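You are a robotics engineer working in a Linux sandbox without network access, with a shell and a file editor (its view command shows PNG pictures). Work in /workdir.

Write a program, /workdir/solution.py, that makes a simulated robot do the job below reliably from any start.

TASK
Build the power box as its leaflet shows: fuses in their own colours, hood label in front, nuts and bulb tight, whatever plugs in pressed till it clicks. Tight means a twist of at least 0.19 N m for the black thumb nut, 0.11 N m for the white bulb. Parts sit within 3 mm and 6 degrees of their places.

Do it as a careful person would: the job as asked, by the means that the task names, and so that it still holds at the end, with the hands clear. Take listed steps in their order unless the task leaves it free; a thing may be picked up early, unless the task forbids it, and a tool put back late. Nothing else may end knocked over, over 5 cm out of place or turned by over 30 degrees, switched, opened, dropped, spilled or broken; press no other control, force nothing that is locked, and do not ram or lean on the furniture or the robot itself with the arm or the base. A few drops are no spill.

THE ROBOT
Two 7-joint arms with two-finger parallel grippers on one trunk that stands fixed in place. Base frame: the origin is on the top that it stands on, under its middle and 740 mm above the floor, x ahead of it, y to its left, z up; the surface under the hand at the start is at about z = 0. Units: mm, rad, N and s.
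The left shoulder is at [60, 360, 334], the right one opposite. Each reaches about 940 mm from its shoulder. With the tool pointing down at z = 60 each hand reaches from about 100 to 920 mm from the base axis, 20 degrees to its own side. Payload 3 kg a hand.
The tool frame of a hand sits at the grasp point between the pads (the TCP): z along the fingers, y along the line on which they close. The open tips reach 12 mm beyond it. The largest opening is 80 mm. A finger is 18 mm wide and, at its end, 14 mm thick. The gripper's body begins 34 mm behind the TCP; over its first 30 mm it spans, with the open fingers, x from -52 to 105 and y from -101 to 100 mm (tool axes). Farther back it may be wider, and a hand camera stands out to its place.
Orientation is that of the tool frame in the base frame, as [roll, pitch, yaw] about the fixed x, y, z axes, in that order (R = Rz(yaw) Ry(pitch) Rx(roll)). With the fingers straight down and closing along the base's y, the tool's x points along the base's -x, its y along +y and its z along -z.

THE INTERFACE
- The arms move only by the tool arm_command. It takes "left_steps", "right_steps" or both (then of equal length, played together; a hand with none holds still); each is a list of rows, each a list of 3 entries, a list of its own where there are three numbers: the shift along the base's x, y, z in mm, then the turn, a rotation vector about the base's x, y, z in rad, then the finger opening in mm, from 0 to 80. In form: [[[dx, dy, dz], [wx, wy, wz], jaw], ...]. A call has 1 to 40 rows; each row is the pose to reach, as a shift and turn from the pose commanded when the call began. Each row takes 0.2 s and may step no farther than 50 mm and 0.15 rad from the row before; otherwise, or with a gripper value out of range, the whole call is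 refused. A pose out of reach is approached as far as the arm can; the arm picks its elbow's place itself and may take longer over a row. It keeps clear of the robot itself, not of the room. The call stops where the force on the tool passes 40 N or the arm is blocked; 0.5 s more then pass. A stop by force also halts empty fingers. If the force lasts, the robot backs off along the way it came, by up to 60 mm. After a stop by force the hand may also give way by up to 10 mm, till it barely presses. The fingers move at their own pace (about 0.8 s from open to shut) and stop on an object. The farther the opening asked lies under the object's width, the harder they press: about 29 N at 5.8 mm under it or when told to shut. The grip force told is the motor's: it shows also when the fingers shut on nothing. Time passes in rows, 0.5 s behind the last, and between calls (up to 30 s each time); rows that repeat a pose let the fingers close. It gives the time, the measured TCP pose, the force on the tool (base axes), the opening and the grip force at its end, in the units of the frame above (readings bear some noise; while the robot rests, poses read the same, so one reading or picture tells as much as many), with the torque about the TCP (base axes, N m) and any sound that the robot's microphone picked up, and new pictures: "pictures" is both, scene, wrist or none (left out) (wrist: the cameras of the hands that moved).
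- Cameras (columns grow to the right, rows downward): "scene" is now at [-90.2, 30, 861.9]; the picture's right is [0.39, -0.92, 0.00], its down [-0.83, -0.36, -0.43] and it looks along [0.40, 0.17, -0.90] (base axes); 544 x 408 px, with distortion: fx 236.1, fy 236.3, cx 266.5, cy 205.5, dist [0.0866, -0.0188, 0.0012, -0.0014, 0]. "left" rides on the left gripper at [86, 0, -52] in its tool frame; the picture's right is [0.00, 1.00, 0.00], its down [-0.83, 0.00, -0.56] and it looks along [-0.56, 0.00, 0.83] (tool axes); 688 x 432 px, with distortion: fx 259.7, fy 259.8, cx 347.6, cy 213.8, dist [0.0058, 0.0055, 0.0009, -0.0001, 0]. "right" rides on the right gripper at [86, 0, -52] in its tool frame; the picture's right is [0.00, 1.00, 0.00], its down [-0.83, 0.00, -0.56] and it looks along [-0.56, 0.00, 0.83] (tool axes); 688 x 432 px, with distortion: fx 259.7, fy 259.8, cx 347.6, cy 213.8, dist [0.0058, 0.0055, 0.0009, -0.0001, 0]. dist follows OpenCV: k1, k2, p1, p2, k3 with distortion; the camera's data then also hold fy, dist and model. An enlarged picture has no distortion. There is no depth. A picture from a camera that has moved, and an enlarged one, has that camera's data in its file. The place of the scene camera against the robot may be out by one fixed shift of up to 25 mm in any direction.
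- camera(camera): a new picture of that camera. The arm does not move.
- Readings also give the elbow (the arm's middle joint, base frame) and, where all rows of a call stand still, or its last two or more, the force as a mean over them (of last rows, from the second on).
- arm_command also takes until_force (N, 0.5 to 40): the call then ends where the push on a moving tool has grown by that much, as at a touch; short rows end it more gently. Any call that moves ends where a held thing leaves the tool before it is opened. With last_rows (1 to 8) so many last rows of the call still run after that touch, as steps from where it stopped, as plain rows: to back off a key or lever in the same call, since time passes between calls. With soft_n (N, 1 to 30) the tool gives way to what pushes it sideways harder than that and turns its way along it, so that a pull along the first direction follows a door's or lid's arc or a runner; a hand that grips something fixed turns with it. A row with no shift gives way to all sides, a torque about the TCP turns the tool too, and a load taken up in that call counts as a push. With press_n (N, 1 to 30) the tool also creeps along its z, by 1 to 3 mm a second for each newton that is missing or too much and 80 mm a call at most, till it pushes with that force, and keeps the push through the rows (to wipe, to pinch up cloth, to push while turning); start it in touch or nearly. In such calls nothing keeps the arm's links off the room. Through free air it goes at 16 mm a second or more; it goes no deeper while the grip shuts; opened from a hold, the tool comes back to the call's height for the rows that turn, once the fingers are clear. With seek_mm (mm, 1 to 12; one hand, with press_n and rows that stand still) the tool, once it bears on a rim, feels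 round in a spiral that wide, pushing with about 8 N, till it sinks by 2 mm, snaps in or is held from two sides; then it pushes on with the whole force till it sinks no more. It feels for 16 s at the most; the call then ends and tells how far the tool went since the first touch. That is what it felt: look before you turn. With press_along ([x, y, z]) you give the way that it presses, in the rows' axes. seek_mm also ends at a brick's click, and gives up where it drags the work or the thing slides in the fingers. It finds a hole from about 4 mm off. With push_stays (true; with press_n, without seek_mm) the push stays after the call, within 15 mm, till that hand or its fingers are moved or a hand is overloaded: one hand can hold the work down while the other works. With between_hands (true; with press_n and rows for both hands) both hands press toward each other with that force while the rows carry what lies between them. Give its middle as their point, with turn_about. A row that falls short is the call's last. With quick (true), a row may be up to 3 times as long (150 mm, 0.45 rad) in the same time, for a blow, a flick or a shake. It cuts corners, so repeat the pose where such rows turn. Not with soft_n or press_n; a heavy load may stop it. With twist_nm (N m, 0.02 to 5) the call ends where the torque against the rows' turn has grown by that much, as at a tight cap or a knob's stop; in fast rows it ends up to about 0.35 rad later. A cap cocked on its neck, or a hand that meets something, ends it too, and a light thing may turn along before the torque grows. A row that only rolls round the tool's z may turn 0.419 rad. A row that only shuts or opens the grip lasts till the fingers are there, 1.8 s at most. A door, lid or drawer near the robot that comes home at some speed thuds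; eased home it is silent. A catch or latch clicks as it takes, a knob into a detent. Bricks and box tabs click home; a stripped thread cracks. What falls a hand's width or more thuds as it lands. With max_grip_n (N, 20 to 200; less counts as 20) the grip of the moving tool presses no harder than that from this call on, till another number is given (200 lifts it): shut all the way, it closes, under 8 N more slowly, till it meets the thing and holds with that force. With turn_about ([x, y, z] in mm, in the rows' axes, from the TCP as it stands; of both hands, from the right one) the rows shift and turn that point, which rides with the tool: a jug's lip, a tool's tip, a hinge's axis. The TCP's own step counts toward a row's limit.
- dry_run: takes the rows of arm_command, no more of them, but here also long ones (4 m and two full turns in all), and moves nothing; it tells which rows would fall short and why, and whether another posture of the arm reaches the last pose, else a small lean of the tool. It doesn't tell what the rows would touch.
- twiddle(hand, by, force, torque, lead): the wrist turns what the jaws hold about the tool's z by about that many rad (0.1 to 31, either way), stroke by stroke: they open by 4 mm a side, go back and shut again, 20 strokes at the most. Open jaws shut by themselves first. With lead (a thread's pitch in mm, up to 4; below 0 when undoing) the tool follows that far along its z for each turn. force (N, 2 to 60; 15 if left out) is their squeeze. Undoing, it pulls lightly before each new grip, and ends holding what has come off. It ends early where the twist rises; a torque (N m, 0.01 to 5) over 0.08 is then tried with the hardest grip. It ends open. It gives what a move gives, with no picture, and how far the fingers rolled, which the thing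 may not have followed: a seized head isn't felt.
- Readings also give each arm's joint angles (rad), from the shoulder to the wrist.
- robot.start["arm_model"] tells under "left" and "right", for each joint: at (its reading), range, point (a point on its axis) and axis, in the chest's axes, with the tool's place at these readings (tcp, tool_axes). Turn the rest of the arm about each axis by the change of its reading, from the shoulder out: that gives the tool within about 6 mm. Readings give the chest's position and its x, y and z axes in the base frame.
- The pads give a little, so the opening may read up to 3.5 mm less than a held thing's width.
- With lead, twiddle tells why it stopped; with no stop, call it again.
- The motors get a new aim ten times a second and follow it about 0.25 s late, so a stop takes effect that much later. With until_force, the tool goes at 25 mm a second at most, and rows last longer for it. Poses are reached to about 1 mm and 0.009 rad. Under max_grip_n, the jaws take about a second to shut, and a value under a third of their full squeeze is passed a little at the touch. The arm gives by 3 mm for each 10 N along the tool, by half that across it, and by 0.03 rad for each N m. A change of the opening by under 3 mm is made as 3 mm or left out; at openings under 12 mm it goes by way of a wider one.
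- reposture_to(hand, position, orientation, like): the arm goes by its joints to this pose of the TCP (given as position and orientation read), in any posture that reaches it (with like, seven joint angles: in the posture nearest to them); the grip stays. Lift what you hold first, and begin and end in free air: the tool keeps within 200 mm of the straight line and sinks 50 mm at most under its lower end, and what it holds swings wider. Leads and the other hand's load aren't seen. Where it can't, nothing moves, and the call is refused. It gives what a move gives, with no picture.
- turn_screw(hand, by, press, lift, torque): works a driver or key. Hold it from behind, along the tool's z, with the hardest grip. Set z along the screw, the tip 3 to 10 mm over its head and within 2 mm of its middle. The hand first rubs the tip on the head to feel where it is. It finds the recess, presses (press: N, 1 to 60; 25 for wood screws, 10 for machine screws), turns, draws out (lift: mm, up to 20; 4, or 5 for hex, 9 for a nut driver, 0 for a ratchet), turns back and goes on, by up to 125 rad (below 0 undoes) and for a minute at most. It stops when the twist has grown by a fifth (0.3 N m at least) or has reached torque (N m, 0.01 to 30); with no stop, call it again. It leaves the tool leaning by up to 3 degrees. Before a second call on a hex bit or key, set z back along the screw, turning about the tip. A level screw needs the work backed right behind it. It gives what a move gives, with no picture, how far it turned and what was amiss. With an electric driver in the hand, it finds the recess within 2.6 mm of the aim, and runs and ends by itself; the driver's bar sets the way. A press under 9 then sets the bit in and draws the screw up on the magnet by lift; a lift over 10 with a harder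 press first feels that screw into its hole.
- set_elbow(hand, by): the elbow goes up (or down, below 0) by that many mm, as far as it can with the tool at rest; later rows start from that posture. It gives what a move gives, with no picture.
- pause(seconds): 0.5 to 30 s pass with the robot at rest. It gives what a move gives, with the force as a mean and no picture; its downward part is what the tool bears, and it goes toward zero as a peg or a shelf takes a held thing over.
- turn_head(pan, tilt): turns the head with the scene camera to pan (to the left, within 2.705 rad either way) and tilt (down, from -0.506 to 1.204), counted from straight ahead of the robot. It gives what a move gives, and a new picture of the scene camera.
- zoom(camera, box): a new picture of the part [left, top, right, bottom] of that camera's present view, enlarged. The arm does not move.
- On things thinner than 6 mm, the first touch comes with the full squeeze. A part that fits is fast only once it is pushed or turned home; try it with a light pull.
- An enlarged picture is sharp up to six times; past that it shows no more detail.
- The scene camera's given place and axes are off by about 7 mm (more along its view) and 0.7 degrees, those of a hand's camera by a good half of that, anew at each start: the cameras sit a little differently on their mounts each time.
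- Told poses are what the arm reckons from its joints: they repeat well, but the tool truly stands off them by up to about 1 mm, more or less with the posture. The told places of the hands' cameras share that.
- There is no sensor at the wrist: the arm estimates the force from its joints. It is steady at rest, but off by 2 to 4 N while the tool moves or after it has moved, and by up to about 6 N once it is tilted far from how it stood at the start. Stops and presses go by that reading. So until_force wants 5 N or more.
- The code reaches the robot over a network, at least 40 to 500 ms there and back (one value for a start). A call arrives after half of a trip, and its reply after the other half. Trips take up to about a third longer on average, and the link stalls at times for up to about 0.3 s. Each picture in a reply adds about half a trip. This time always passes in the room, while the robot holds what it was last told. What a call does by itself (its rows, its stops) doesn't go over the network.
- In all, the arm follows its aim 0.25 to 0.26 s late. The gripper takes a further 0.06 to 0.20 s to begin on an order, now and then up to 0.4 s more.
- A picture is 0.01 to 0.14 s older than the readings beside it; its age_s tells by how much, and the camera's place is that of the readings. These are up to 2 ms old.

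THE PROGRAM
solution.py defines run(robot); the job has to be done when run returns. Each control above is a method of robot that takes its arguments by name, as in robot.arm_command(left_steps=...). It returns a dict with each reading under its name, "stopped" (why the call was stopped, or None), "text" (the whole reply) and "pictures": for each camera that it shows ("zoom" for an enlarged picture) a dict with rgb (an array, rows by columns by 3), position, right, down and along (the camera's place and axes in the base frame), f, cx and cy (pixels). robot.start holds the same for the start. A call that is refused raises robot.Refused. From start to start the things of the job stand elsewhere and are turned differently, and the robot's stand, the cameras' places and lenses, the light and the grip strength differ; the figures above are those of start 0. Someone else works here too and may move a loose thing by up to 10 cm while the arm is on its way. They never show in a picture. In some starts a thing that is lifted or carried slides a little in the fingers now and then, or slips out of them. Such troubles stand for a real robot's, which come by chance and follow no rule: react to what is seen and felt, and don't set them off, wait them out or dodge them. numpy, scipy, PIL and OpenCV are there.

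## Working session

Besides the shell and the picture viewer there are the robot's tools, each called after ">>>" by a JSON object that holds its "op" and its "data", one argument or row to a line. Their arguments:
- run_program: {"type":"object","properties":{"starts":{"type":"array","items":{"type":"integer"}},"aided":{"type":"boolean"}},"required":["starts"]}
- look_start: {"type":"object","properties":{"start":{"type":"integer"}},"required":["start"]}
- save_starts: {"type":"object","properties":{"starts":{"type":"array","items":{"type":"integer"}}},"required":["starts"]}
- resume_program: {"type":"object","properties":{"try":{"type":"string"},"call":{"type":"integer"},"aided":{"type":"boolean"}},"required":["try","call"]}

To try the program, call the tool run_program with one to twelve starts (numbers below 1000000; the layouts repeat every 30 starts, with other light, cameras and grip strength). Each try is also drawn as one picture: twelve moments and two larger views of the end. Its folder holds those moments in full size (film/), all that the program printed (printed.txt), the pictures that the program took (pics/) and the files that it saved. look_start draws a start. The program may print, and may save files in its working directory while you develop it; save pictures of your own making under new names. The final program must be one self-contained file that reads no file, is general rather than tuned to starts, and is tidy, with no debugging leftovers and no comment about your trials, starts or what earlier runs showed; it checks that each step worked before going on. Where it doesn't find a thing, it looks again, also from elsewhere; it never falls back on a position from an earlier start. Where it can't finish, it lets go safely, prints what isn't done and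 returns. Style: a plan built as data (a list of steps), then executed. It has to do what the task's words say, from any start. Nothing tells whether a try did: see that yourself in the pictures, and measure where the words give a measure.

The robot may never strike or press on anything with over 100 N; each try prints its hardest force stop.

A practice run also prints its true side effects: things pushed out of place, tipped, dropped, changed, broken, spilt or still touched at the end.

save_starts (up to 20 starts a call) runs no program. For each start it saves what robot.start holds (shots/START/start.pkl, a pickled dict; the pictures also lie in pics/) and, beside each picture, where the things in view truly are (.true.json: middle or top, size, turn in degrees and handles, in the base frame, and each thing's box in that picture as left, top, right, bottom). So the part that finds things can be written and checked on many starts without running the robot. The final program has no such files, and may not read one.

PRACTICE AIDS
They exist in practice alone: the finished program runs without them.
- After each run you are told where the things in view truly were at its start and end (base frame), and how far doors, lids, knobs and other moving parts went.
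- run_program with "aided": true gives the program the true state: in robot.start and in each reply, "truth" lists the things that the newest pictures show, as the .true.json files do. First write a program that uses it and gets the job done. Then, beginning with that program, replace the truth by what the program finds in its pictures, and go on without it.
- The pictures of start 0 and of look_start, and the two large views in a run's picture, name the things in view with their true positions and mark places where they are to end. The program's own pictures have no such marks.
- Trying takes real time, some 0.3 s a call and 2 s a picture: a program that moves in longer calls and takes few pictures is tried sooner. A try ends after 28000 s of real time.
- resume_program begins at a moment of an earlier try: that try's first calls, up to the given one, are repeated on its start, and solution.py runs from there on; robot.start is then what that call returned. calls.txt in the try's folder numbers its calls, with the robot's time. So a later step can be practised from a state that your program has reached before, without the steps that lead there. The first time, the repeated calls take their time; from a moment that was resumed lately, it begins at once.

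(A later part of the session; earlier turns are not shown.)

>>> {"op": "run_program", "data": {
  "starts": [310,311,312,313,314,315,316,317,318,319]
}}

```text
start 310: the program ran to its end; ended at 1239 s after 811 calls; force stops 0; side effects: none; picture: runs/058_start310/film.png
truly, at the start (base frame, mm): power box chassis middle [300.0, 179.0, 51.0], turned -90.0 degrees; large blue cell middle [305.0, -361.0, 34.0], turned 22.0 degrees; large blue cell middle [507.0, -164.0, 34.0], turned 57.0 degrees; large blue cell middle [127.0, -230.0, 34.0], turned 94.0 degrees; large blue cell middle [187.0, 17.0, 34.0], turned -58.0 degrees; large blue cell middle [262.0, -158.0, 34.0], turned 46.0 degrees; large blue cell middle [107.0, -28.0, 34.0], turned 151.0 degrees; contact plate middle [466.0, 299.0, 9.0], turned -95.0 degrees; red fuse middle [418.0, -25.0, 25.0], turned -92.0 degrees; blue fuse middle [416.0, -85.0, 25.0], turned -92.0 degrees; yellow relay middle [310.0, -31.0, 20.0], turned 52.0 degrees; charger board middle [412.0, -194.0, 34.0], turned -92.0 degrees; black thumb nut middle [459.0, 107.0, 8.0], turned 65.0 degrees; black thumb nut middle [403.0, 35.0, 8.0], turned -91.0 degrees; orange hood middle [286.0, 546.0, 68.0], turned 172.0 degrees; red isolator plug middle [569.0, -225.0, 21.0], turned 146.0 degrees
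truly, at the end (base frame, mm): power box chassis middle [300.0, 179.0, 51.0], turned -90.0 degrees; large blue cell middle [326.0, 259.0, 48.0], turned 62.0 degrees; contact plate middle [300.0, 219.0, 91.0], turned -90.0 degrees; red fuse middle [258.0, 102.0, 35.0], turned -90.0 degrees; blue fuse middle [342.0, 101.0, 35.0], turned -90.0 degrees; charger board middle [300.0, 60.0, 43.0], turned -90.0 degrees; black thumb nut middle [300.0, 291.0, 95.0], turned 60.0 degrees; black thumb nut middle [300.0, 147.0, 95.0], turned -107.0 degrees; orange hood middle [300.0, 179.0, 82.0], turned -90.0 degrees; red isolator plug middle [300.0, 87.0, 142.0], turned -129.0 degrees; white bulb middle [300.0, 271.0, 155.0], turned -154.0 degrees; power box leaflet middle [638.0, 94.0, 133.0], turned -93.0 degrees
done: cell 1 into its well
done: cell 2 into its well
done: cell 3 into its well
done: cell 4 into its well
done: cell 5 into its well
cell 6 into its well: the cell lies otherwise than was thought
done: cell 6 into its well
done: red fuse into the red holder
done: blue fuse into the blue holder
done: relay into its socket
done: charger board into its slot
done: contact plate over the studs
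done: thumb nut 1 onto its stud
done: thumb nut 2 onto its stud
done: hood on, label in front
done: plug into MAIN
done: bulb into LAMP

start 311: the program ran to its end; ended at 1197 s after 830 calls; force stops 0; side effects: none; picture: runs/058_start311/film.png
truly, at the start (base frame, mm): power box chassis middle [204.0, 124.0, 51.0], turned 177.0 degrees; large blue cell middle [535.0, -141.0, 34.0], turned 20.0 degrees; large blue cell middle [533.0, -334.0, 34.0], turned -149.0 degrees; large blue cell middle [201.0, -38.0, 34.0], turned -84.0 degrees; large blue cell middle [317.0, -17.0, 34.0], turned 2.0 degrees; large blue cell middle [501.0, 87.0, 34.0], turned 138.0 degrees; large blue cell middle [277.0, -81.0, 34.0], turned 168.0 degrees; contact plate middle [424.0, 273.0, 9.0], turned -96.0 degrees; red fuse middle [457.0, 0.0, 25.0], turned -90.0 degrees; blue fuse middle [457.0, -60.0, 25.0], turned -90.0 degrees; yellow relay middle [382.0, -202.0, 20.0], turned -21.0 degrees; charger board middle [457.0, -168.0, 34.0], turned -90.0 degrees; black thumb nut middle [410.0, 138.0, 8.0], turned 145.0 degrees; black thumb nut middle [371.0, -37.0, 8.0], turned -77.0 degrees; orange hood middle [334.0, 545.0, 68.0], turned 62.0 degrees; red isolator plug middle [411.0, -315.0, 21.0], turned -93.0 degrees
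truly, at the end (base frame, mm): power box chassis middle [204.0, 122.0, 51.0], turned 177.0 degrees; orange hood middle [204.0, 122.0, 82.0], turned 176.0 degrees; red isolator plug middle [112.0, 128.0, 142.0], turned -86.0 degrees; white bulb middle [296.0, 116.0, 155.0], turned -141.0 degrees; wooden fuse holder middle [456.0, -110.0, 10.0], turned -90.0 degrees; power box leaflet middle [648.0, 118.0, 133.0], turned -90.0 degrees
done: cell 1 into its well
done: cell 2 into its well
done: cell 3 into its well
done: cell 4 into its well
done: cell 5 into its well
done: cell 6 into its well
done: red fuse into the red holder
done: blue fuse into the blue holder
done: relay into its socket
done: charger board into its slot
contact plate over the studs: the chassis isn't where it was
contact plate over the studs: the thumb nut isn't where it was
done: contact plate over the studs
done: thumb nut 1 onto its stud
done: thumb nut 2 onto its stud
hood on, label in front: the hood isn't where it was
done: hood on, label in front
done: plug into MAIN
done: bulb into LAMP

start 312: the program ran to its end; ended at 1011 s after 770 calls; force stops 0; side effects: none; picture: runs/058_start312/film.png
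truly, at the start (base frame, mm): power box chassis middle [257.0, 200.0, 51.0], turned -90.0 degrees; large blue cell middle [240.0, -101.0, 34.0], turned 134.0 degrees; large blue cell middle [130.0, -218.0, 34.0], turned 90.0 degrees; large blue cell middle [477.0, -83.0, 34.0], turned 138.0 degrees; large blue cell middle [307.0, 6.0, 34.0], turned -96.0 degrees; large blue cell middle [371.0, -275.0, 34.0], turned 38.0 degrees; large blue cell middle [122.0, 176.0, 34.0], turned 101.0 degrees; contact plate middle [418.0, 289.0, 9.0], turned -97.0 degrees; red fuse middle [394.0, 30.0, 25.0], turned -92.0 degrees; blue fuse middle [392.0, -30.0, 25.0], turned -92.0 degrees; yellow relay middle [213.0, -14.0, 20.0], turned 120.0 degrees; charger board middle [388.0, -139.0, 34.0], turned -92.0 degrees; black thumb nut middle [439.0, 161.0, 8.0], turned -96.0 degrees; black thumb nut middle [383.0, 149.0, 8.0], turned 153.0 degrees; orange hood middle [260.0, 591.0, 68.0], turned 78.0 degrees; red isolator plug middle [386.0, -190.0, 27.0], turned -92.0 degrees
truly, at the end (base frame, mm): power box chassis middle [257.0, 200.0, 51.0], turned -90.0 degrees; large blue cell middle [231.0, 239.0, 48.0], turned -123.0 degrees; contact plate middle [257.0, 240.0, 91.0], turned -89.0 degrees; black thumb nut middle [257.0, 168.0, 95.0], turned -99.0 degrees; orange hood middle [257.0, 200.0, 82.0], turned -90.0 degrees; red isolator plug middle [258.0, 108.0, 142.0], turned -166.0 degrees; white bulb middle [257.0, 292.0, 155.0], turned 148.0 degrees; power box leaflet middle [592.0, 234.0, 133.0], turned -90.0 degrees
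done: cell 1 into its well
done: cell 2 into its well
done: cell 3 into its well
done: cell 4 into its well
done: cell 5 into its well
done: cell 6 into its well
done: red fuse into the red holder
done: blue fuse into the blue holder
done: relay into its socket
done: charger board into its slot
contact plate over the studs: the contact plate isn't where it was
done: contact plate over the studs
done: thumb nut 1 onto its stud
done: thumb nut 2 onto its stud
done: hood on, label in front
done: plug into MAIN
done: bulb into LAMP

start 313: the program ran to its end; ended at 1664 s after 724 calls; force stops 0; side effects: none; picture: runs/058_start313/film.png
truly, at the start (base frame, mm): power box chassis middle [267.0, 141.0, 51.0], turned -92.0 degrees; large blue cell middle [21.0, -250.0, 34.0], turned 138.0 degrees; large blue cell middle [303.0, -117.0, 34.0], turned 64.0 degrees; large blue cell middle [31.0, 140.0, 34.0], turned -77.0 degrees; large blue cell middle [98.0, -4.0, 34.0], turned 17.0 degrees; large blue cell middle [483.0, -206.0, 34.0], turned 141.0 degrees; large blue cell middle [117.0, 62.0, 34.0], turned -131.0 degrees; contact plate middle [413.0, 263.0, 9.0], turned -87.0 degrees; red fuse middle [400.0, -30.0, 25.0], turned -88.0 degrees; blue fuse middle [402.0, -90.0, 25.0], turned -88.0 degrees; yellow relay middle [129.0, -182.0, 20.0], turned 58.0 degrees; charger board middle [406.0, -198.0, 34.0], turned -88.0 degrees; black thumb nut middle [376.0, 124.0, 8.0], turned -95.0 degrees; black thumb nut middle [460.0, 56.0, 8.0], turned -80.0 degrees; orange hood middle [457.0, 488.0, 68.0], turned -174.0 degrees; red isolator plug middle [485.0, -273.0, 21.0], turned -115.0 degrees
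truly, at the end (base frame, mm): power box chassis middle [267.0, 141.0, 51.0], turned -92.0 degrees; large blue cell middle [22.0, -254.0, 34.0], turned 138.0 degrees; large blue cell middle [242.0, 181.0, 48.0], turned 122.0 degrees; large blue cell middle [296.0, 220.0, 48.0], turned 116.0 degrees; large blue cell middle [241.0, 141.0, 48.0], turned -77.0 degrees; large blue cell middle [294.0, 179.0, 48.0], turned 145.0 degrees; large blue cell middle [243.0, 221.0, 48.0], turned 178.0 degrees; contact plate middle [413.0, 263.0, 9.0], turned -87.0 degrees; red fuse middle [400.0, -30.0, 25.0], turned -88.0 degrees; blue fuse middle [402.0, -90.0, 25.0], turned -88.0 degrees; yellow relay middle [129.0, -182.0, 20.0], turned 58.0 degrees; charger board middle [406.0, -198.0, 34.0], turned -88.0 degrees; black thumb nut middle [376.0, 124.0, 8.0], turned -95.0 degrees; black thumb nut middle [460.0, 56.0, 8.0], turned -80.0 degrees; orange hood middle [457.0, 488.0, 68.0], turned -174.0 degrees; red isolator plug middle [485.0, -273.0, 21.0], turned -115.0 degrees
done: cell 1 into its well
done: cell 2 into its well
done: cell 3 into its well
done: cell 4 into its well
cell 5 into its well: the cell doesn't show as it should
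cell 5 into its well: the cell isn't where it was
done: cell 5 into its well
cell 6 into its well: the arm didn't get where it was sent
cell 6 into its well: the arm didn't get where it was sent
cell 6 into its well: there is no clear way
cell 6 into its well: the cell lies otherwise than was thought
cell 6 into its well: the arm didn't get where it was sent
cell 6 into its well: there is no clear way
cell 6 into its well: the arm didn't get where it was sent
cell 6 into its well: the arm didn't get where it was sent
cell 6 into its well: the arm didn't get where it was sent
cell 6 into its well: the cell lies otherwise than was thought
cell 6 into its well: there is no clear way
cell 6 into its well: the arm didn't get where it was sent
cell 6 into its well: the cell lies otherwise than was thought
cell 6 into its well: the cell lies otherwise than was thought
cell 6 into its well: the arm didn't get where it was sent
cell 6 into its well: there is no clear way
cell 6 into its well: the arm didn't get where it was sent
cell 6 into its well: there is no clear way
cell 6 into its well: there is no clear way
cell 6 into its well: the arm didn't get where it was sent
cell 6 into its well: the other arm can't make room
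cell 6 into its well: there is no clear way
cell 6 into its well: the arm didn't get where it was sent
cell 6 into its well: there is no clear way
cell 6 into its well: the cell lies otherwise than was thought
cell 6 into its well: the arm didn't get where it was sent
cell 6 into its well: there is no clear way
cell 6 into its well: there is no clear way
cell 6 into its well: the arm didn't get where it was sent
NOT DONE: cell 6 into its well
NOT DONE: red fuse into the red holder
NOT DONE: blue fuse into the blue holder
NOT DONE: relay into its socket
NOT DONE: charger board into its slot
NOT DONE: contact plate over the studs
NOT DONE: thumb nut 1 onto its stud
NOT DONE: thumb nut 2 onto its stud
NOT DONE: hood on, label in front
NOT DONE: plug into MAIN
NOT DONE: bulb into LAMP

start 314: the program ran to its end; ended at 1265 s after 870 calls; force stops 1, the hardest at 40 N; side effects: none; picture: runs/058_start314/film.png
truly, at the start (base frame, mm): power box chassis middle [226.0, -168.0, 51.0], turned 105.0 degrees; large blue cell middle [326.0, -499.0, 34.0], turned -80.0 degrees; large blue cell middle [328.0, -415.0, 34.0], turned -58.0 degrees; large blue cell middle [376.0, -183.0, 34.0], turned 47.0 degrees; large blue cell middle [484.0, -669.0, 34.0], turned 140.0 degrees; contact plate middle [421.0, -40.0, 9.0], turned -96.0 degrees; red fuse middle [463.0, -268.0, 25.0], turned -90.0 degrees; blue fuse middle [463.0, -328.0, 25.0], turned -90.0 degrees; yellow relay middle [387.0, -473.0, 20.0], turned 141.0 degrees; charger board middle [464.0, -437.0, 34.0], turned -90.0 degrees; black thumb nut middle [389.0, -265.0, 8.0], turned 79.0 degrees; black thumb nut middle [474.0, -195.0, 8.0], turned 46.0 degrees; orange hood middle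 [384.0, 223.0, 68.0], turned -57.0 degrees; red isolator plug middle [491.0, -586.0, 21.0], turned 104.0 degrees; white bulb middle [365.0, -584.0, 39.0], turned -97.0 degrees; power box leaflet middle [643.0, -53.0, 133.0], turned -90.0 degrees
truly, at the end (base frame, mm): power box chassis middle [226.0, -168.0, 51.0], turned 105.0 degrees; orange hood middle [226.0, -168.0, 82.0], turned 105.0 degrees; red isolator plug middle [202.0, -79.0, 142.0], turned 158.0 degrees; white bulb middle [249.0, -257.0, 155.0], turned -72.0 degrees; wooden fuse holder middle [463.0, -378.0, 10.0], turned -90.0 degrees; wooden bulb holder middle [365.0, -584.0, 11.0], turned -97.0 degrees
done: cell 1 into its well
done: cell 2 into its well
done: cell 3 into its well
done: cell 4 into its well
done: cell 5 into its well
done: cell 6 into its well
done: red fuse into the red holder
done: blue fuse into the blue holder
done: relay into its socket
done: charger board into its slot
done: contact plate over the studs
done: thumb nut 1 onto its stud
done: thumb nut 2 onto its stud
done: hood on, label in front
done: plug into MAIN
done: bulb into LAMP

start 315: the program ran to its end; ended at 1148 s after 831 calls; force stops 0; side effects: none; picture: runs/058_start315/film.png
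truly, at the start (base frame, mm): power box chassis middle [208.0, 64.0, 51.0], turned 71.0 degrees; large blue cell middle [229.0, -146.0, 34.0], turned -8.0 degrees; large blue cell middle [46.0, -228.0, 34.0], turned 82.0 degrees; large blue cell middle [341.0, -140.0, 34.0], turned 42.0 degrees; large blue cell middle [620.0, -309.0, 34.0], turned 154.0 degrees; large blue cell middle [225.0, -357.0, 34.0], turned 130.0 degrees; large blue cell middle [607.0, -133.0, 34.0], turned -163.0 degrees; contact plate middle [440.0, 221.0, 9.0], turned 106.0 degrees; red fuse middle [445.0, -120.0, 25.0], turned -90.0 degrees; blue fuse middle [445.0, -180.0, 25.0], turned -90.0 degrees; yellow relay middle [465.0, 76.0, 20.0], turned 149.0 degrees; charger board middle [445.0, -289.0, 34.0], turned -90.0 degrees; black thumb nut middle [484.0, 3.0, 8.0], turned -97.0 degrees; black thumb nut middle [370.0, 29.0, 8.0], turned -83.0 degrees; orange hood middle [423.0, 474.0, 68.0], turned -19.0 degrees; red isolator plug middle [334.0, -286.0, 21.0], turned -76.0 degrees
truly, at the end (base frame, mm): power box chassis middle [208.0, 63.0, 51.0], turned 70.0 degrees; large blue cell middle [219.0, 17.0, 48.0], turned -79.0 degrees; large blue cell middle [170.0, 35.0, 48.0], turned -7.0 degrees; contact plate middle [194.0, 26.0, 91.0], turned 70.0 degrees; black thumb nut middle [219.0, 94.0, 95.0], turned -82.0 degrees; orange hood middle [208.0, 63.0, 82.0], turned 70.0 degrees; red isolator plug middle [239.0, 150.0, 142.0], turned 124.0 degrees; white bulb middle [177.0, -23.0, 155.0], turned -55.0 degrees; wooden fuse holder middle [444.0, -230.0, 10.0], turned -90.0 degrees
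done: cell 1 into its well
done: cell 2 into its well
done: cell 3 into its well
done: cell 4 into its well
done: cell 5 into its well
done: cell 6 into its well
done: red fuse into the red holder
done: blue fuse into the blue holder
done: relay into its socket
done: charger board into its slot
done: contact plate over the studs
done: thumb nut 1 onto its stud
done: thumb nut 2 onto its stud
done: hood on, label in front
plug into MAIN: the plug lies otherwise than was thought
done: plug into MAIN
done: bulb into LAMP

start 316: the program ran to its end; ended at 1116 s after 807 calls; force stops 0; side effects: none; picture: runs/058_start316/film.png
truly, at the start (base frame, mm): power box chassis middle [311.0, 176.0, 51.0], turned -93.0 degrees; large blue cell middle [569.0, -149.0, 34.0], turned -174.0 degrees; large blue cell middle [343.0, -137.0, 34.0], turned -21.0 degrees; large blue cell middle [195.0, -131.0, 34.0], turned -59.0 degrees; large blue cell middle [113.0, -126.0, 34.0], turned 103.0 degrees; large blue cell middle [664.0, -128.0, 34.0], turned -148.0 degrees; large blue cell middle [90.0, 139.0, 34.0], turned 33.0 degrees; contact plate middle [451.0, 267.0, 9.0], turned -92.0 degrees; red fuse middle [445.0, -20.0, 25.0], turned -90.0 degrees; blue fuse middle [445.0, -80.0, 25.0], turned -90.0 degrees; yellow relay middle [283.0, -85.0, 20.0], turned -52.0 degrees; charger board middle [445.0, -189.0, 34.0], turned -90.0 degrees; black thumb nut middle [475.0, 115.0, 8.0], turned 94.0 degrees; black thumb nut middle [426.0, 52.0, 8.0], turned -85.0 degrees; orange hood middle [428.0, 554.0, 68.0], turned -73.0 degrees; red isolator plug middle [445.0, -240.0, 27.0], turned -90.0 degrees
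truly, at the end (base frame, mm): power box chassis middle [311.0, 176.0, 51.0], turned -93.0 degrees; large blue cell middle [287.0, 217.0, 48.0], turned -113.0 degrees; large blue cell middle [337.0, 176.0, 48.0], turned 36.0 degrees; contact plate middle [313.0, 216.0, 91.0], turned -93.0 degrees; red fuse middle [265.0, 100.0, 35.0], turned -93.0 degrees; blue fuse middle [349.0, 97.0, 35.0], turned -93.0 degrees; charger board middle [305.0, 58.0, 43.0], turned -93.0 degrees; black thumb nut middle [317.0, 288.0, 95.0], turned 87.0 degrees; black thumb nut middle [310.0, 144.0, 95.0], turned -137.0 degrees; orange hood middle [311.0, 176.0, 82.0], turned -93.0 degrees; red isolator plug middle [307.0, 85.0, 142.0], turned -35.0 degrees; white bulb middle [316.0, 268.0, 155.0], turned 145.0 degrees; power box leaflet middle [632.0, 150.0, 133.0], turned -89.0 degrees
done: cell 1 into its well
done: cell 2 into its well
done: cell 3 into its well
cell 4 into its well: there is no clear way
cell 4 into its well: the cell slipped out of the fingers
done: cell 4 into its well
done: cell 5 into its well
done: cell 6 into its well
done: red fuse into the red holder
done: blue fuse into the blue holder
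done: relay into its socket
charger board into its slot: the charger board slipped out of the fingers
done: charger board into its slot
done: contact plate over the studs
done: thumb nut 1 onto its stud
done: thumb nut 2 onto its stud
done: hood on, label in front
done: plug into MAIN
done: bulb into LAMP

start 317: the program ran to its end; ended at 1198 s after 822 calls; force stops 0; side effects: none; picture: runs/058_start317/film.png
truly, at the start (base frame, mm): power box chassis middle [314.0, 205.0, 51.0], turned -89.0 degrees; large blue cell middle [214.0, -291.0, 34.0], turned -147.0 degrees; large blue cell middle [176.0, 163.0, 34.0], turned 23.0 degrees; large blue cell middle [551.0, -249.0, 34.0], turned -163.0 degrees; large blue cell middle [99.0, 46.0, 34.0], turned -46.0 degrees; large blue cell middle [245.0, -1.0, 34.0], turned 6.0 degrees; large blue cell middle [277.0, -104.0, 34.0], turned -130.0 degrees; contact plate middle [471.0, 319.0, 9.0], turned -85.0 degrees; red fuse middle [445.0, 30.0, 25.0], turned -90.0 degrees; blue fuse middle [445.0, -30.0, 25.0], turned -90.0 degrees; yellow relay middle [512.0, 19.0, 20.0], turned -111.0 degrees; charger board middle [445.0, -139.0, 34.0], turned -90.0 degrees; black thumb nut middle [436.0, 189.0, 8.0], turned 137.0 degrees; black thumb nut middle [317.0, 2.0, 8.0], turned -80.0 degrees; orange hood middle [342.0, 568.0, 68.0], turned -142.0 degrees; red isolator plug middle [445.0, -190.0, 27.0], turned -90.0 degrees
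truly, at the end (base frame, mm): power box chassis middle [313.0, 205.0, 51.0], turned -89.0 degrees; contact plate middle [312.0, 245.0, 91.0], turned -89.0 degrees; yellow relay middle [314.0, 127.0, 38.0], turned -89.0 degrees; orange hood middle [313.0, 205.0, 82.0], turned -89.0 degrees; red isolator plug middle [314.0, 113.0, 142.0], turned -25.0 degrees; white bulb middle [312.0, 297.0, 155.0], turned -135.0 degrees; power box leaflet middle [645.0, 125.0, 133.0], turned -90.0 degrees
done: cell 1 into its well
done: cell 2 into its well
done: cell 3 into its well
done: cell 4 into its well
done: cell 5 into its well
cell 6 into its well: the cell slipped out of the fingers
done: cell 6 into its well
done: red fuse into the red holder
done: blue fuse into the blue holder
relay into its socket: the relay is turned otherwise than was thought
done: relay into its socket
done: charger board into its slot
done: contact plate over the studs
done: thumb nut 1 onto its stud
done: thumb nut 2 onto its stud
done: hood on, label in front
done: plug into MAIN
bulb into LAMP: the bulb lies otherwise than was thought
done: bulb into LAMP

start 318: the program ran to its end; ended at 1659 s after 1156 calls; force stops 1, the hardest at 40 N; side effects: none; picture: runs/058_start318/film.png
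truly, at the start (base frame, mm): power box chassis middle [260.0, 230.0, 51.0], turned 86.0 degrees; large blue cell middle [336.0, -187.0, 34.0], turned 132.0 degrees; large blue cell middle [446.0, 101.0, 34.0], turned -146.0 degrees; large blue cell middle [175.0, -107.0, 34.0], turned 88.0 degrees; large blue cell middle [320.0, -2.0, 34.0], turned 76.0 degrees; large blue cell middle [96.0, 222.0, 34.0], turned -25.0 degrees; large blue cell middle [143.0, 18.0, 34.0], turned -86.0 degrees; contact plate middle [415.0, 330.0, 9.0], turned -95.0 degrees; red fuse middle [424.0, 6.0, 25.0], turned -90.0 degrees; blue fuse middle [425.0, -54.0, 25.0], turned -90.0 degrees; yellow relay middle [30.0, -227.0, 20.0], turned 134.0 degrees; charger board middle [426.0, -163.0, 34.0], turned -90.0 degrees; black thumb nut middle [406.0, 208.0, 8.0], turned -91.0 degrees; black thumb nut middle [384.0, 157.0, 8.0], turned -85.0 degrees; orange hood middle [241.0, 598.0, 68.0], turned -130.0 degrees; red isolator plug middle [446.0, -323.0, 21.0], turned 146.0 degrees
truly, at the end (base frame, mm): power box chassis middle [260.0, 229.0, 51.0], turned 86.0 degrees; large blue cell middle [283.0, 188.0, 48.0], turned 99.0 degrees; contact plate middle [256.0, 189.0, 91.0], turned -94.0 degrees; orange hood middle [260.0, 229.0, 82.0], turned 86.0 degrees; red isolator plug middle [267.0, 321.0, 142.0], turned 172.0 degrees; white bulb middle [253.0, 138.0, 155.0], turned 4.0 degrees; power box leaflet middle [586.0, 164.0, 133.0], turned -91.0 degrees; wooden fuse holder middle [424.0, -101.0, 10.0], turned -89.0 degrees; wooden bulb holder middle [255.0, -220.0, 11.0], turned -90.0 degrees
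done: cell 1 into its well
done: cell 2 into its well
done: cell 3 into its well
cell 4 into its well: the arm didn't get where it was sent
done: cell 4 into its well
done: cell 5 into its well
done: cell 6 into its well
done: red fuse into the red holder
done: blue fuse into the blue holder
done: relay into its socket
charger board into its slot: the charger board slipped out of the fingers
charger board into its slot: the charger board slipped out of the fingers
charger board into its slot: the charger board doesn't sit as it should
charger board into its slot: the charger board lies otherwise than was thought
charger board into its slot: the fingers met something
charger board into its slot: the way in isn't as planned
done: charger board into its slot
done: contact plate over the studs
done: thumb nut 1 onto its stud
thumb nut 2 onto its stud: the thumb nut doesn't sit as it should
done: thumb nut 2 onto its stud
done: hood on, label in front
plug into MAIN: the arm didn't get where it was sent
done: plug into MAIN
done: bulb into LAMP

start 319: the program ran to its end; ended at 2853 s after 3020 calls; force stops 0; side effects: none; picture: runs/058_start319/film.png
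truly, at the start (base frame, mm): power box chassis middle [301.0, 239.0, 51.0], turned -85.0 degrees; large blue cell middle [170.0, 176.0, 34.0], turned -81.0 degrees; large blue cell middle [320.0, -58.0, 34.0], turned 60.0 degrees; large blue cell middle [108.0, 25.0, 34.0], turned 171.0 degrees; large blue cell middle [406.0, -274.0, 34.0], turned -169.0 degrees; large blue cell middle [609.0, -104.0, 34.0], turned -69.0 degrees; large blue cell middle [263.0, -284.0, 34.0], turned 92.0 degrees; contact plate middle [463.0, 360.0, 9.0], turned -91.0 degrees; red fuse middle [464.0, 74.0, 25.0], turned -90.0 degrees; blue fuse middle [465.0, -46.0, 25.0], turned 77.0 degrees; yellow relay middle [389.0, -194.0, 20.0], turned 71.0 degrees; charger board middle [463.0, -95.0, 34.0], turned -90.0 degrees; black thumb nut middle [456.0, 212.0, 8.0], turned -38.0 degrees; black thumb nut middle [427.0, 142.0, 8.0], turned -71.0 degrees; orange hood middle [276.0, 610.0, 68.0], turned 164.0 degrees; red isolator plug middle [462.0, -146.0, 27.0], turned -90.0 degrees
truly, at the end (base frame, mm): power box chassis middle [301.0, 239.0, 51.0], turned -85.0 degrees; large blue cell middle [324.0, 281.0, 48.0], turned -24.0 degrees; contact plate middle [297.0, 278.0, 91.0], turned -85.0 degrees; red fuse middle [266.0, 158.0, 35.0], turned -85.0 degrees; black thumb nut middle [291.0, 350.0, 95.0], turned -21.0 degrees; black thumb nut middle [304.0, 207.0, 95.0], turned -93.0 degrees; orange hood middle [301.0, 239.0, 83.0], turned -85.0 degrees; red isolator plug middle [462.0, -146.0, 27.0], turned -90.0 degrees; white bulb middle [301.0, -149.0, 39.0], turned -120.0 degrees
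ll
done: red fuse into the red holder
done: blue fuse into the blue holder
done: relay into its socket
done: charger board into its slot
done: contact plate over the studs
done: thumb nut 1 onto its stud
done: thumb nut 2 onto its stud
hood on, label in front: the chassis isn't where it was
hood on, label in front: the chassis is nowhere to be seen
hood on, label in front: the chassis is nowhere to be seen
hood on, label in front: the chassis is nowhere to be seen
hood on, label in front: the chassis is nowhere to be seen
hood on, label in front: the chassis is nowhere to be seen
hood on, label in front: the chassis is nowhere to be seen
hood on, label in front: the chassis is nowhere to be seen
hood on, label in front: the chassis is nowhere to be seen
hood on, label in front: the chassis is nowhere to be seen
hood on, label in front: the chassis is nowhere to be seen
hood on, label in front: the chassis is nowhere to be seen
hood on, label in front: the chassis is nowhere to be seen
hood on, label in front: the chassis is nowhere to be seen
hood on, label in front: the chassis is nowhere to be seen
hood on, label in front: the chassis is nowhere to be seen
hood on, label in front: the chassis is nowhere to be seen
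hood on, label in front: the chassis is nowhere to be seen
hood on, label in front: the chassis is nowhere to be seen
hood on, label in front: the chassis is nowhere to be seen
hood on, label in front: the chassis is nowhere to be seen
hood on, label in front: the chassis is nowhere to be seen
hood on, label in front: the chassis is nowhere to be seen
hood on, label in front: the chassis is nowhere to be seen
hood on, label in front: the chassis is nowhere to be seen
hood on, label in front: the chassis is nowhere to be seen
hood on, label in front: the chassis is nowhere to be seen
hood on, label in front: the chassis is nowhere to be seen
hood on, label in front: the chassis is nowhere to be seen
hood on, label in front: the chassis is nowhere to be seen
hood on, label in front: the chassis is nowhere to be seen
hood on, label in front: the chassis is nowhere to be seen
hood on, label in front: the chassis is nowhere to be seen
hood on, label in front: the chassis is nowhere to be seen
hood on, label in front: the chassis is nowhere to be seen
hood on, label in front: the chassis is nowhere to be seen
hood on, label in front: the chassis is nowhere to be seen
NOT DONE: hood on, label in front
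NOT DONE: plug into MAIN
NOT DONE: bulb into LAMP
```

```bash
cd /workdir; cat dev/o1.txt; cat dev/span.py; ls runs/058_start319 | head; head -20 runs/058_start319/printed.txt; grep -n "" runs/058_start319/calls.txt | sed -n 1,3p
```

```text
0 122s 0.0:tdt 0.1:th 6.0:fth 6.1:t 7.0:t 7.1:tdt 9.0:t 9.1:t 11.0:th 11.1:th 14.0:t 14.1:th 15.0:t
2 245s 0.0:t 0.1:th 6.0:t 6.1:tdt 7.0:th 7.1:th 9.0:th 9.1:t 11.0:tdt 11.1:th 14.0:t 14.1:th 15.0:t
4 99s 0.0:tdt 0.1:th 6.0:t 6.1:ftdt 7.0:th 7.1:t 9.0:t 9.1:t 11.0:ft 11.1:th 14.0:t 14.1:th 15.0:t
5 576s 0.0:t 0.1:tdt 6.0:th 6.1:tdfffffff FAIL 7.0:th 7.1:tdt 9.0:tdt 9.1:tdtdffffff FAIL 11.0:t 11.1:th 14.0:t 14.1:th 15.0:t
6 94s 0.0:tdt 0.1:th 6.0:th 6.1:t 7.0:th 7.1:tdt 9.0:t 9.1:tdt 11.0:tdt 11.1:th 14.0:t 14.1:th 15.0:t
9 85s 0.0:tdt 0.1:th 6.0:th 6.1:ft 7.0:t 7.1:tdt 9.0:t 9.1:t 11.0:t 11.1:th 14.0:t 14.1:th 15.0:t
10 101s 0.0:tdt 0.1:th 6.0:th 6.1:ftdt 7.0:th 7.1:tdt 9.0:t 9.1:tdt 11.0:th 11.1:th 14.0:t 14.1:th 15.0:t
11 704s 0.0:t 0.1:th 6.0:th 6.1:th 7.0:th 7.1:ffffffff FAIL 9.0:th 9.1:ffffffff FAIL 11.0:t 11.1:th 14.0:t 14.1:th 15.0:t
13 145s 0.0:th 0.1:th 6.0:th 6.1:tdt 7.0:th 7.1:tdt 9.0:th 9.1:t 11.0:ft 11.1:th 14.0:t 14.1:th 15.0:t
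14 101s 0.0:tdt 0.1:th 6.0:t 6.1:tdt 7.0:th 7.1:tdt 9.0:t 9.1:t 11.0:t 11.1:th 14.0:t 14.1:th 15.0:t
15 81s 0.0:t 0.1:th 6.0:tdt 6.1:tdt 7.0:th 7.1:tdt 9.0:t 9.1:t 11.0:t 11.1:th 14.0:t 14.1:th 15.0:t
18 195s 0.0:t 0.1:th 6.0:fth 6.1:tdt 7.0:fcfffffff FAIL 7.1:thxhxhxh 9.0:th 9.1:t 11.0:t 11.1:th 14.0:t 14.1:ffth 15.0:t
import sys,re,glob,os
sys.path.insert(0,os.path.dirname(__file__))
d,a,b=sys.argv[1],int(sys.argv[2]),int(sys.argv[3]); pat=sys.argv[4] if len(sys.argv)>4 else r'^(--|!!|@@|====|   search)|FAILED|thud|leant'
d=d if '/' in d else 'runs/'+d
n=0
for l in open(d+'/log.txt'):
    m=re.match(r'(\d+) ',l)
    if m: n=int(m.group(1))
    if a<=n<=b and re.search(pat,l): print(n,re.sub(r' +',' ',re.sub(r'cpu \d+|SETBACK|bonus','',l)).strip()[:int(os.environ.get('W',135))].replace('. ',' ').replace('[ ','['))
calls.txt
film
film.png
pics
printed.txt
solution.py
done: cell 1 into its well
done: cell 2 into its well
done: cell 3 into its well
done: cell 4 into its well
done: cell 5 into its well
done: cell 6 into its well
done: red fuse into the red holder
done: blue fuse into the blue holder
done: relay into its socket
done: charger board into its slot
done: contact plate over the studs
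done: thumb nut 1 onto its stud
done: thumb nut 2 onto its stud
hood on, label in front: the chassis isn't where it was
hood on, label in front: the chassis is nowhere to be seen
hood on, label in front: the chassis is nowhere to be seen
hood on, label in front: the chassis is nowhere to be seen
hood on, label in front: the chassis is nowhere to be seen
hood on, label in front: the chassis is nowhere to be seen
hood on, label in front: the chassis is nowhere to be seen
1:1 1.5 s arm_command
2:2 2.9 s arm_command
3:3 5.0 s reposture_to
```

View /workdir/runs/058_start319/film.png

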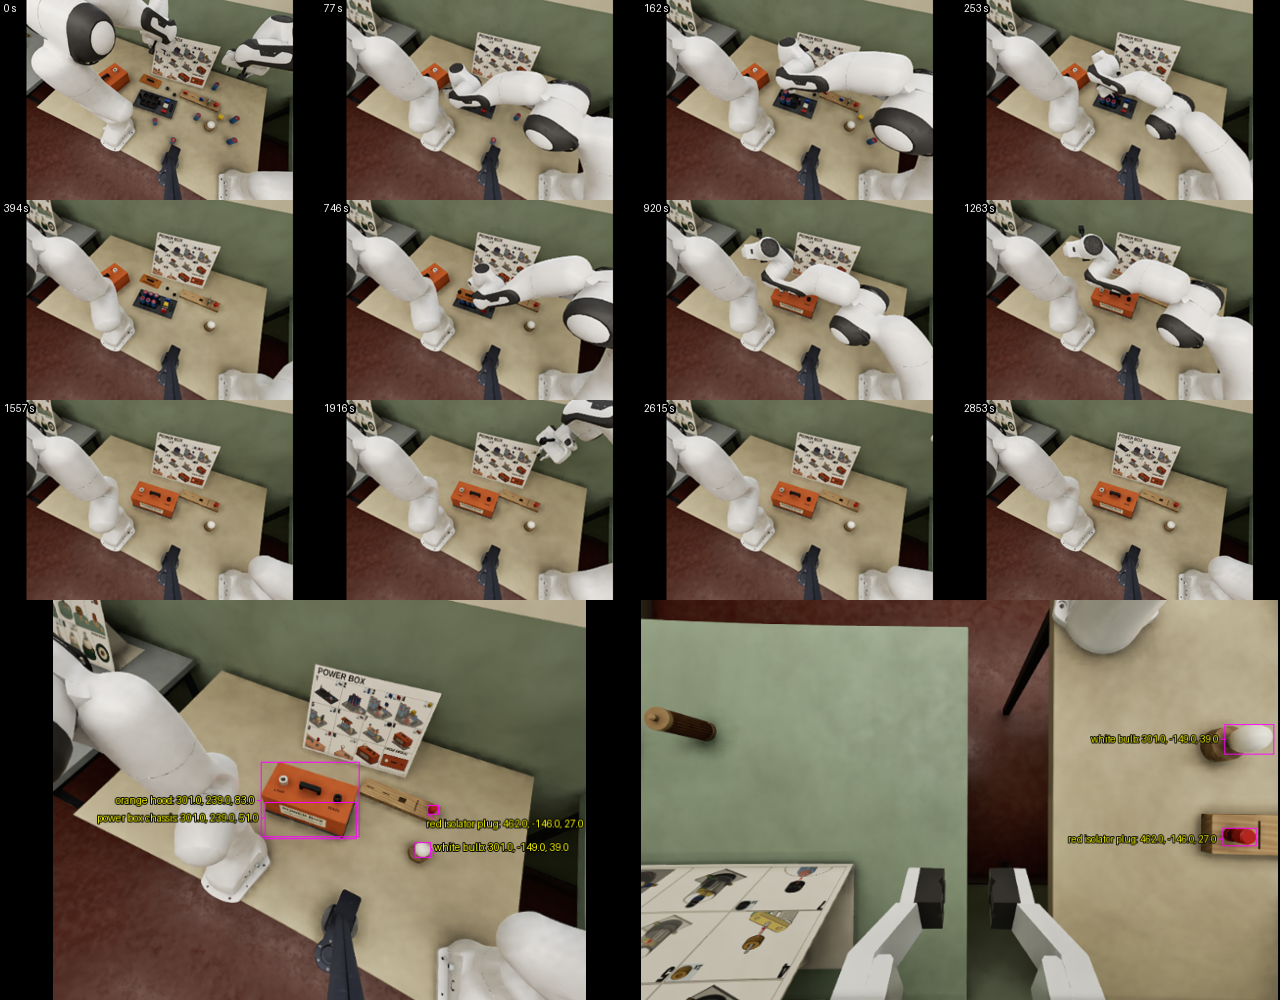

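```bash
cd /workdir; awk '$2>=835 && $2<=915' runs/058_start319/calls.txt | awk '{printf "%s:%s:%s ", $1,$2,substr($4,1,3)}'; echo; ls runs/058_start319/pics | wc -l; ls runs/058_start319/pics | head -5; cat dev/harness.py | head -150
```

```text
639:835.4:rep 640:836.4:arm 641:837.1:arm 642:837.9:arm 643:838.0:zoo 644:841.5:rep 645:842.3:arm 646:842.4:zoo 647:842.7:zoo 648:844.5:arm 649:845.2:arm 650:845.3:zoo 651:846.3:arm 652:847.1:arm 653:848.5:arm 654:849.3:arm 655:850.1:arm 656:851.2:arm 657:852.2:arm 658:852.3:zoo 659:853.9:arm 660:856.9:rep 661:857.7:arm 662:857.8:zoo 663:858.9:arm 664:863.0:arm 665:863.8:arm 666:864.6:arm 667:866.0:arm 668:867.1:arm 669:868.6:arm 670:870.3:arm 671:871.9:arm 672:873.5:arm 673:875.9:arm 674:876.7:arm 675:877.5:arm 676:877.6:zoo 677:877.7:zoo 678:879.2:rep 679:880.5:arm 680:881.2:arm 681:881.3:zoo 682:884.5:rep 683:885.2:arm 684:885.3:zoo 685:885.5:zoo 686:885.6:zoo 687:885.8:zoo 688:888.3:rep 689:889.1:arm 690:889.2:zoo 691:889.3:zoo 692:889.5:zoo 693:889.6:zoo 694:893.0:rep 695:893.8:arm 696:893.9:zoo 697:894.1:zoo 698:894.2:zoo 699:894.4:zoo 700:894.5:zoo 701:894.6:zoo 702:894.8:zoo 703:895.0:zoo 704:895.1:zoo 705:900.2:rep 706:901.0:arm 707:901.0:zoo 708:901.2:zoo 709:901.3:zoo 710:901.5:zoo 711:905.0:rep 712:905.8:arm 713:905.9:zoo 714:906.0:zoo 715:906.2:zoo 716:906.3:zoo 717:909.9:rep 718:910.6:arm 719:910.7:zoo 720:910.9:zoo 721:911.0:zoo 722:911.2:zoo 723:911.3:zoo 724:911.5:zoo 725:911.6:zoo 726:911.7:zoo 727:911.9:zoo 
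3320
000_left.json
000_left.png
000_right.json
000_right.png
000_scene.json
"""development harness: logs calls, saves / restores state"""
from tr import *
import warnings; warnings.filterwarnings('ignore',message='Gimbal')
import resource, core, time, gzip, copyreg, io, builtins, traceback
KN={k.name:k for k in vars(core).values() if isinstance(k,Kind)}
D=np.array([1,1,1,57.3,57.3,57.3])
class Spy:
    def __init__(s,robot,n0=0):
        s._r=robot; s.n=n0; s.start=robot.start; s.Refused=robot.Refused; s.log=open('log.txt','w',buffering=1); G['spy']=s
    def __getattr__(s,name):
        f=getattr(s._r,name)
        def call(**k):
            s.n+=1
            a={x:(y if 'steps' not in x else '%dx(%.1f %.1f %.1f r%.1f j%.0f)'%(len(y),*y[-1][0],57.3*np.linalg.norm(y[-1][1]),y[-1][2])) for x,y in k.items() if x not in('like','orientation','position','press_along','turn_about')}
            try: r=f(**k)
            except s.Refused as e: s.n-=1; log(s.n,name[:6],k.get('hand'),np.round(k.get('position',0)),'REFUSED',str(e)[:60]); raise
            side=k.get('hand') or ('left' if 'left_steps' in k else 'right')
            if name!='zoom' and side+'_position' in r:
                known=('time_s','left_','right_','chest','head ','left joints','right joints','stops so far')
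                rest=['touch' if 'changed by as much' in l else l for l in r['text'].split('\n') if l and not l.startswith(known)]
                log(s.n,name[:6],side[0],' '.join(str(y) if 'steps' in x else f'{x}={y:.3g}' for x,y in a.items() if x!='hand'),'-> t',r['time_s'],*r[side+'_position'],'F',*r[side+'_contact_force'],'w',r[side+'_gripper_width'],r[side+'_grip_force'],*rest,
                    'Tz',r[side+'_wrist_torque'][2],*(['q',*r[side+'_joint angles']] if name=='reposture_to' else []))
            return r
        return call
G={}
def log(*a):
    if 'spy' in G: print(*a,file=G['spy'].log)
    elif G.get('echo'): print(*a)
class Pk(pickle.Pickler):
    def persistent_id(s,o):
        if isinstance(o,Kind) and o.name in KN: return o.name
        if isinstance(o,Spy): return 'spy'
        if isinstance(o,Relief): return 'rgb'
        if isinstance(o,np.ndarray) and o.ndim==3 and o.dtype==np.uint8: return 'rgb'
class Un(pickle.Unpickler):
    def persistent_load(s,p): return G.get('spy') if p=='spy' else None if p=='rgb' else KN[p]
def save(b,name):
    with gzip.open(f'state_{name}.pkl','wb',1) as f: Pk(f).dump((G['spy'].n,b))
    log('== state',name,'call',G['spy'].n)
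def restore(robot,path):
    spy=Spy(robot) if robot else None; n,b=Un(gzip.open(path)).load()
    if spy: spy.n=n
    b.reliefs={}; b.__dict__.setdefault('expected',10)
    for a in b.arms:
        if not hasattr(a,'parking'):
            a.choose_parking(b.first(CHASSIS).corners); a.parked&=a.parking[0]==-2.2
    if robot: b.arms[0].readings.update({k:v for k,v in robot.start.items() if k.startswith(('left_','right_'))})
    return b
def snap(view,items,label):
    if 'spy' in G: os.makedirs('s',exist_ok=True); cv2.imwrite('s%04d_%s.jpg'%(G['spy'].n,label.replace(' ','')),draw(view,items),[1,85])
def wrap(cls,name):
    def deco(g):
        f=getattr(cls,name); setattr(cls,name,lambda *a,**k:g(f,*a,**k))
    return deco
def keep(name,obj):
    if 'spy' in G and G.get('keep'):
        with gzip.open('k%04d_%s.pkl'%(G['spy'].n,name.replace(' ','')),'wb',1) as f: pickle.dump(obj,f)
@wrap(Lookout,'refit')
def _(f,b,t,views,*covs):
    old=t.frame; G['fits']=[]; ok=f(b,t,views,*covs); who=sys._getframe(2).f_code.co_name
    log('   fit',who,t.kind.name,' '.join('%.2f'%x.support for x in G['fits']),'n%d'%G['fits'][0].shown,np.round(np.r_[t.frame(t.kind.middle)-old(t.kind.middle),old.step_to(t.frame)[3:]*57.3],1),'' if ok else 'FAILED')
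    if who!='examine': snap(views[-1],[(t.kind.shape,t.frame if ok else G['fits'][-1].frame)],who+'_'+t.kind.name)
    return ok
_fe=core.fit_edges
@wrap(Handler,'comes_along')
def _(f,b,arm,h,*a):
    fits=[]
    def fe(*a): fits.append(_fe(*a)); G['v']=a[0][0][1]; return fits[-1]
    core.fit_edges=fe
    try: r=f(b,arm,h,*a)
    finally: core.fit_edges=_fe
    log('   along',h.kind.name,r,*['%.2f n%d'%(x.support,x.shown) for x in fits]); snap(G['v'],[(h.kind.shape,fits[int(r)].frame)],'along'); return r
@wrap(Lookout,'fit')
def _(f,*a):
    r=f(*a); G.setdefault('fits',[]).append(r); return r
@wrap(Search,'near')
def _(f,se,spots,expected=(),rounds=3):
    top=not G.get('in'); G['in']=True; kind=se.kind
    try: r=f(se,spots,expected,rounds)
    finally: G['in']=not top
    if top:
        log('   search',kind.name,'%.2f'%r.likeness,'s%.2f'%r.support,'b%.2f'%r.bonus,r.frame)
        if len(se.tints)==1: snap(se.tints[0].view,[(kind.shape,r.frame)],'search_'+kind.name)
    return r
core.print=lambda *a:None
@wrap(Lookout,'examine')
def _(f,b,arm,t):
    if 'spy' in G:
        with gzip.open('ex_%04d.pkl'%G['spy'].n,'wb',1) as o: Pk(o).dump((G['spy'].n,b))
        log('   examine',arm.side,b.things.index(t))
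    return f(b,arm,t)
for cls,names in ((Handler,'take set_down put_aside touch free hand_over pass_on'),(Builder,'deliver screw find_again'),(Lookout,'relocate')):
    for name in names.split():
        @wrap(cls,name)
        def _(f,b,*a,name=name):
            log('--',name,*['%s cost %.1f jaw %.0f %s'%(x.arm.side,x.cost,x.jaw,x.tool) if isinstance(x,Way) else '%s %s'%(x.kind.name,x.frame) if isinstance(x,Thing) else '' for x in a],'cpu %.0f'%time.process_time()); return f(b,*a)
@wrap(Builder,'advance')
def _(f,b,step):
    if 'spy' in G: save(b,'%04d'%G['spy'].n)
    try: return f(b,step)
    except Setback as e:
        log('!! SETBACK',e); G['sb']=G.get('sb',0)+1
        if G['sb']>G.get('maxsb',25): raise RuntimeError('too many setbacks')
        raise
def finish(b,stop=len(PLAN)):
    t0=time.time()
    try:
        while len(b.built)<stop and b.carry_out(PLAN[len(b.built)]): log('==== done',PLAN[len(b.built)-1].name)
    except Exception: traceback.print_exc(limit=-4); log(traceback.format_exc())
    b.let_go(); print('built',len(b.built),'calls',G['spy'].n,'cpu %.0f'%time.process_time(),'MB',resource.getrusage(0).ru_maxrss//1024)
def whole(robot,stop=len(PLAN)):
    b=Builder(Spy(robot)); b.survey(); finish(b,stop)
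def resume(robot,path,stop=len(PLAN)): G['maxsb']=4; finish(restore(robot,path),stop)
def dropping(robot,p=0.7,first=0,stop=len(PLAN),path=None):
    """lets parts fall over the host on purpose"""
    b=restore(robot,path) if path else Builder(Spy(robot))
    rng=np.random.default_rng(int(time.time()*1000)%2**31); G['maxsb']=10**6; seen=set(); deliver=Builder.deliver
    def dl(b,step,thing):
        if step.name not in seen and PLAN.index(step)>=first and rng.random()<p:
            arm=thing.carrier; seen.add(step.name)
            for _ in range(4):
                off=np.r_[rng.normal(size=2)*28,rng.uniform(0,25)]
                way=b.way_to_leave(arm,b.seat(step).shifted(off+Z*(step.rise-10)),10)
                if way: break
            if way:
                b.go(way,10); log('@@ DROP',step.name,np.round(off)); pass
                t,arm.load=arm.load,None; arm.set_jaw(arm.opening+7); arm.load=t; t.put(t.frame,arm); arm.set_jaw(0); log('@@ not dropped')
        seen.add(step.name); return deliver(b,step,thing)
    Builder.deliver=dl; core.MOVES_PER_STEP=22
    try:
        while len(b.built)<stop:
            step=PLAN[len(b.built)]
            if b.carry_out(step): log('==== done',step.name)
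            else:
                log('==== FAILED',step.name); print('FAILED',G['spy'].n,step.name); b.let_go()
                spare=[t for t in b.things if t.kind is step.part and t not in b.built]
                t=([t for t in spare if t.lost or b.first(step.host).is_under(t)] or spare)[0]; t.searches=1; b.built.append(t)
                if step.part is HOOD: break
    except Exception: traceback.print_exc(limit=-4); log(traceback.format_exc())
    b.let_go(); print('built',len(b.built),'calls',G['spy'].n)
def cramp(robot,natural=()):
    """puts parts into cramped places on purpose"""
    b=Builder(Spy(robot)); b.survey()
    if any(np.linalg.norm(b.first(CHASSIS).frame.p[:2]-p)<8 for p in natural): return finish(b)
    rng=np.random.default_rng(int(time.time()*1000)%2**31); G['maxsb']=10**6; core.MOVES_PER_STEP=12
    try:
      for k,i in enumerate(rng.permutation([0,1,6,8,9])):
        step=PLAN[i]; t=min((t for t in b.things if t.kind is step.part and t not in b.built),key=lambda t:np.linalg.norm(t.middle[:2]-(400,0))); kind=t.kind
        try:
            hood=b.first(HOOD); relief=b.relief(t); spots=b.spots(50,10); rooms=b.rooms(t); start=stops(kind,t.frame,rooms)
```

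```bash
cd /workdir; ls runs/058_start319/pics | grep -E '^6[5-8][0-9]_' | tr '\n' ' '; cat runs/058_start319/pics/676_zoom.json | head -c 1200; echo; cat dev/mont.py; head -c 600 runs/058_start319/calls.txt; sed -n 668,682p runs/058_start319/calls.txt; ls runs/058_start319/film
```

```text
660_zoom.json 660_zoom.png 663_zoom.json 663_zoom.png 669_zoom.json 669_zoom.png 674_zoom.json 674_zoom.png 679_zoom.json 679_zoom.png 
#!/usr/bin/env python3
"""mont.py out cols scale files... : montage"""
import sys, cv2, numpy as np, os
def mont(out, cols, scale, files, labels=None):
    ims=[]
    for i,f in enumerate(files):
        im=cv2.imread(f) if isinstance(f,str) else f.copy()
        if im.shape[1]>700 and isinstance(f,str) and f.endswith('.jpg'): im=cv2.resize(im,(688,432),interpolation=cv2.INTER_AREA)
        if scale!=1: im=cv2.resize(im,None,fx=scale,fy=scale,interpolation=cv2.INTER_CUBIC if scale>1 else cv2.INTER_AREA)
        lab=labels[i] if labels else (os.path.basename(f)[:-4] if isinstance(f,str) else str(i))
        cv2.putText(im,lab,(3,14),0,.45,(0,0,0),3);cv2.putText(im,lab,(3,14),0,.45,(0,255,255),1)
        ims.append(im)
    h=max(i.shape[0] for i in ims);w=max(i.shape[1] for i in ims)
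    rows=(len(ims)+cols-1)//cols
    M=np.zeros((rows*h,cols*w,3),np.uint8)
    for k,im in enumerate(ims):
        M[k//cols*h:k//cols*h+im.shape[0],k%cols*w:k%cols*w+im.shape[1]]=im
    cv2.imwrite(out,M)
if __name__=='__main__':
    mont(sys.argv[1],int(sys.argv[2]),float(sys.argv[3]),sys.argv[4:])
1 1.5 s arm_command
2 2.9 s arm_command
3 5.0 s reposture_to
4 5.8 s arm_command
5 6.5 s arm_command
6 6.7 s zoom
7 6.8 s zoom
8 8.2 s arm_command
9 8.3 s zoom
10 8.7 s zoom
11 8.9 s zoom
12 9.0 s zoom
13 9.2 s zoom
14 9.3 s zoom
15 9.4 s zoom
16 9.6 s zoom
17 9.8 s zoom
18 9.9 s zoom
19 12.4 s reposture_to
20 13.2 s arm_command
21 14.0 s arm_command
22 14.1 s zoom
23 14.2 s zoom
24 15.7 s arm_command
25 15.7 s zoom
26 16.1 s zoom
27 16.2 s zoom
28 16.4 s zoom
29 16.5 s zoom
30 16.7 s zoom
31 16.8 s zoom
32 16.9 s zoom
33 17.1 s zoom
34 17.2 s zoom
35 45.9 s reposture_to
36 49.6 s reposture_to668 867.1 s arm_command
669 868.6 s arm_command
670 870.3 s arm_command
671 871.9 s arm_command
672 873.5 s arm_command
673 875.9 s arm_command
674 876.7 s arm_command
675 877.5 s arm_command
676 877.6 s zoom
677 877.7 s zoom
678 879.2 s reposture_to
679 880.5 s arm_command
680 881.2 s arm_command
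681 881.3 s zoom
682 884.5 s reposture_to
00_0s.png
01_77s.png
02_162s.png
03_253s.png
04_394s.png
05_746s.png
06_920s.png
07_1263s.png
08_1557s.png
09_1916s.png
10_2615s.png
11_2853s.pngcat: runs/058_start319/pics/676_zoom.json: No such file or directory
```

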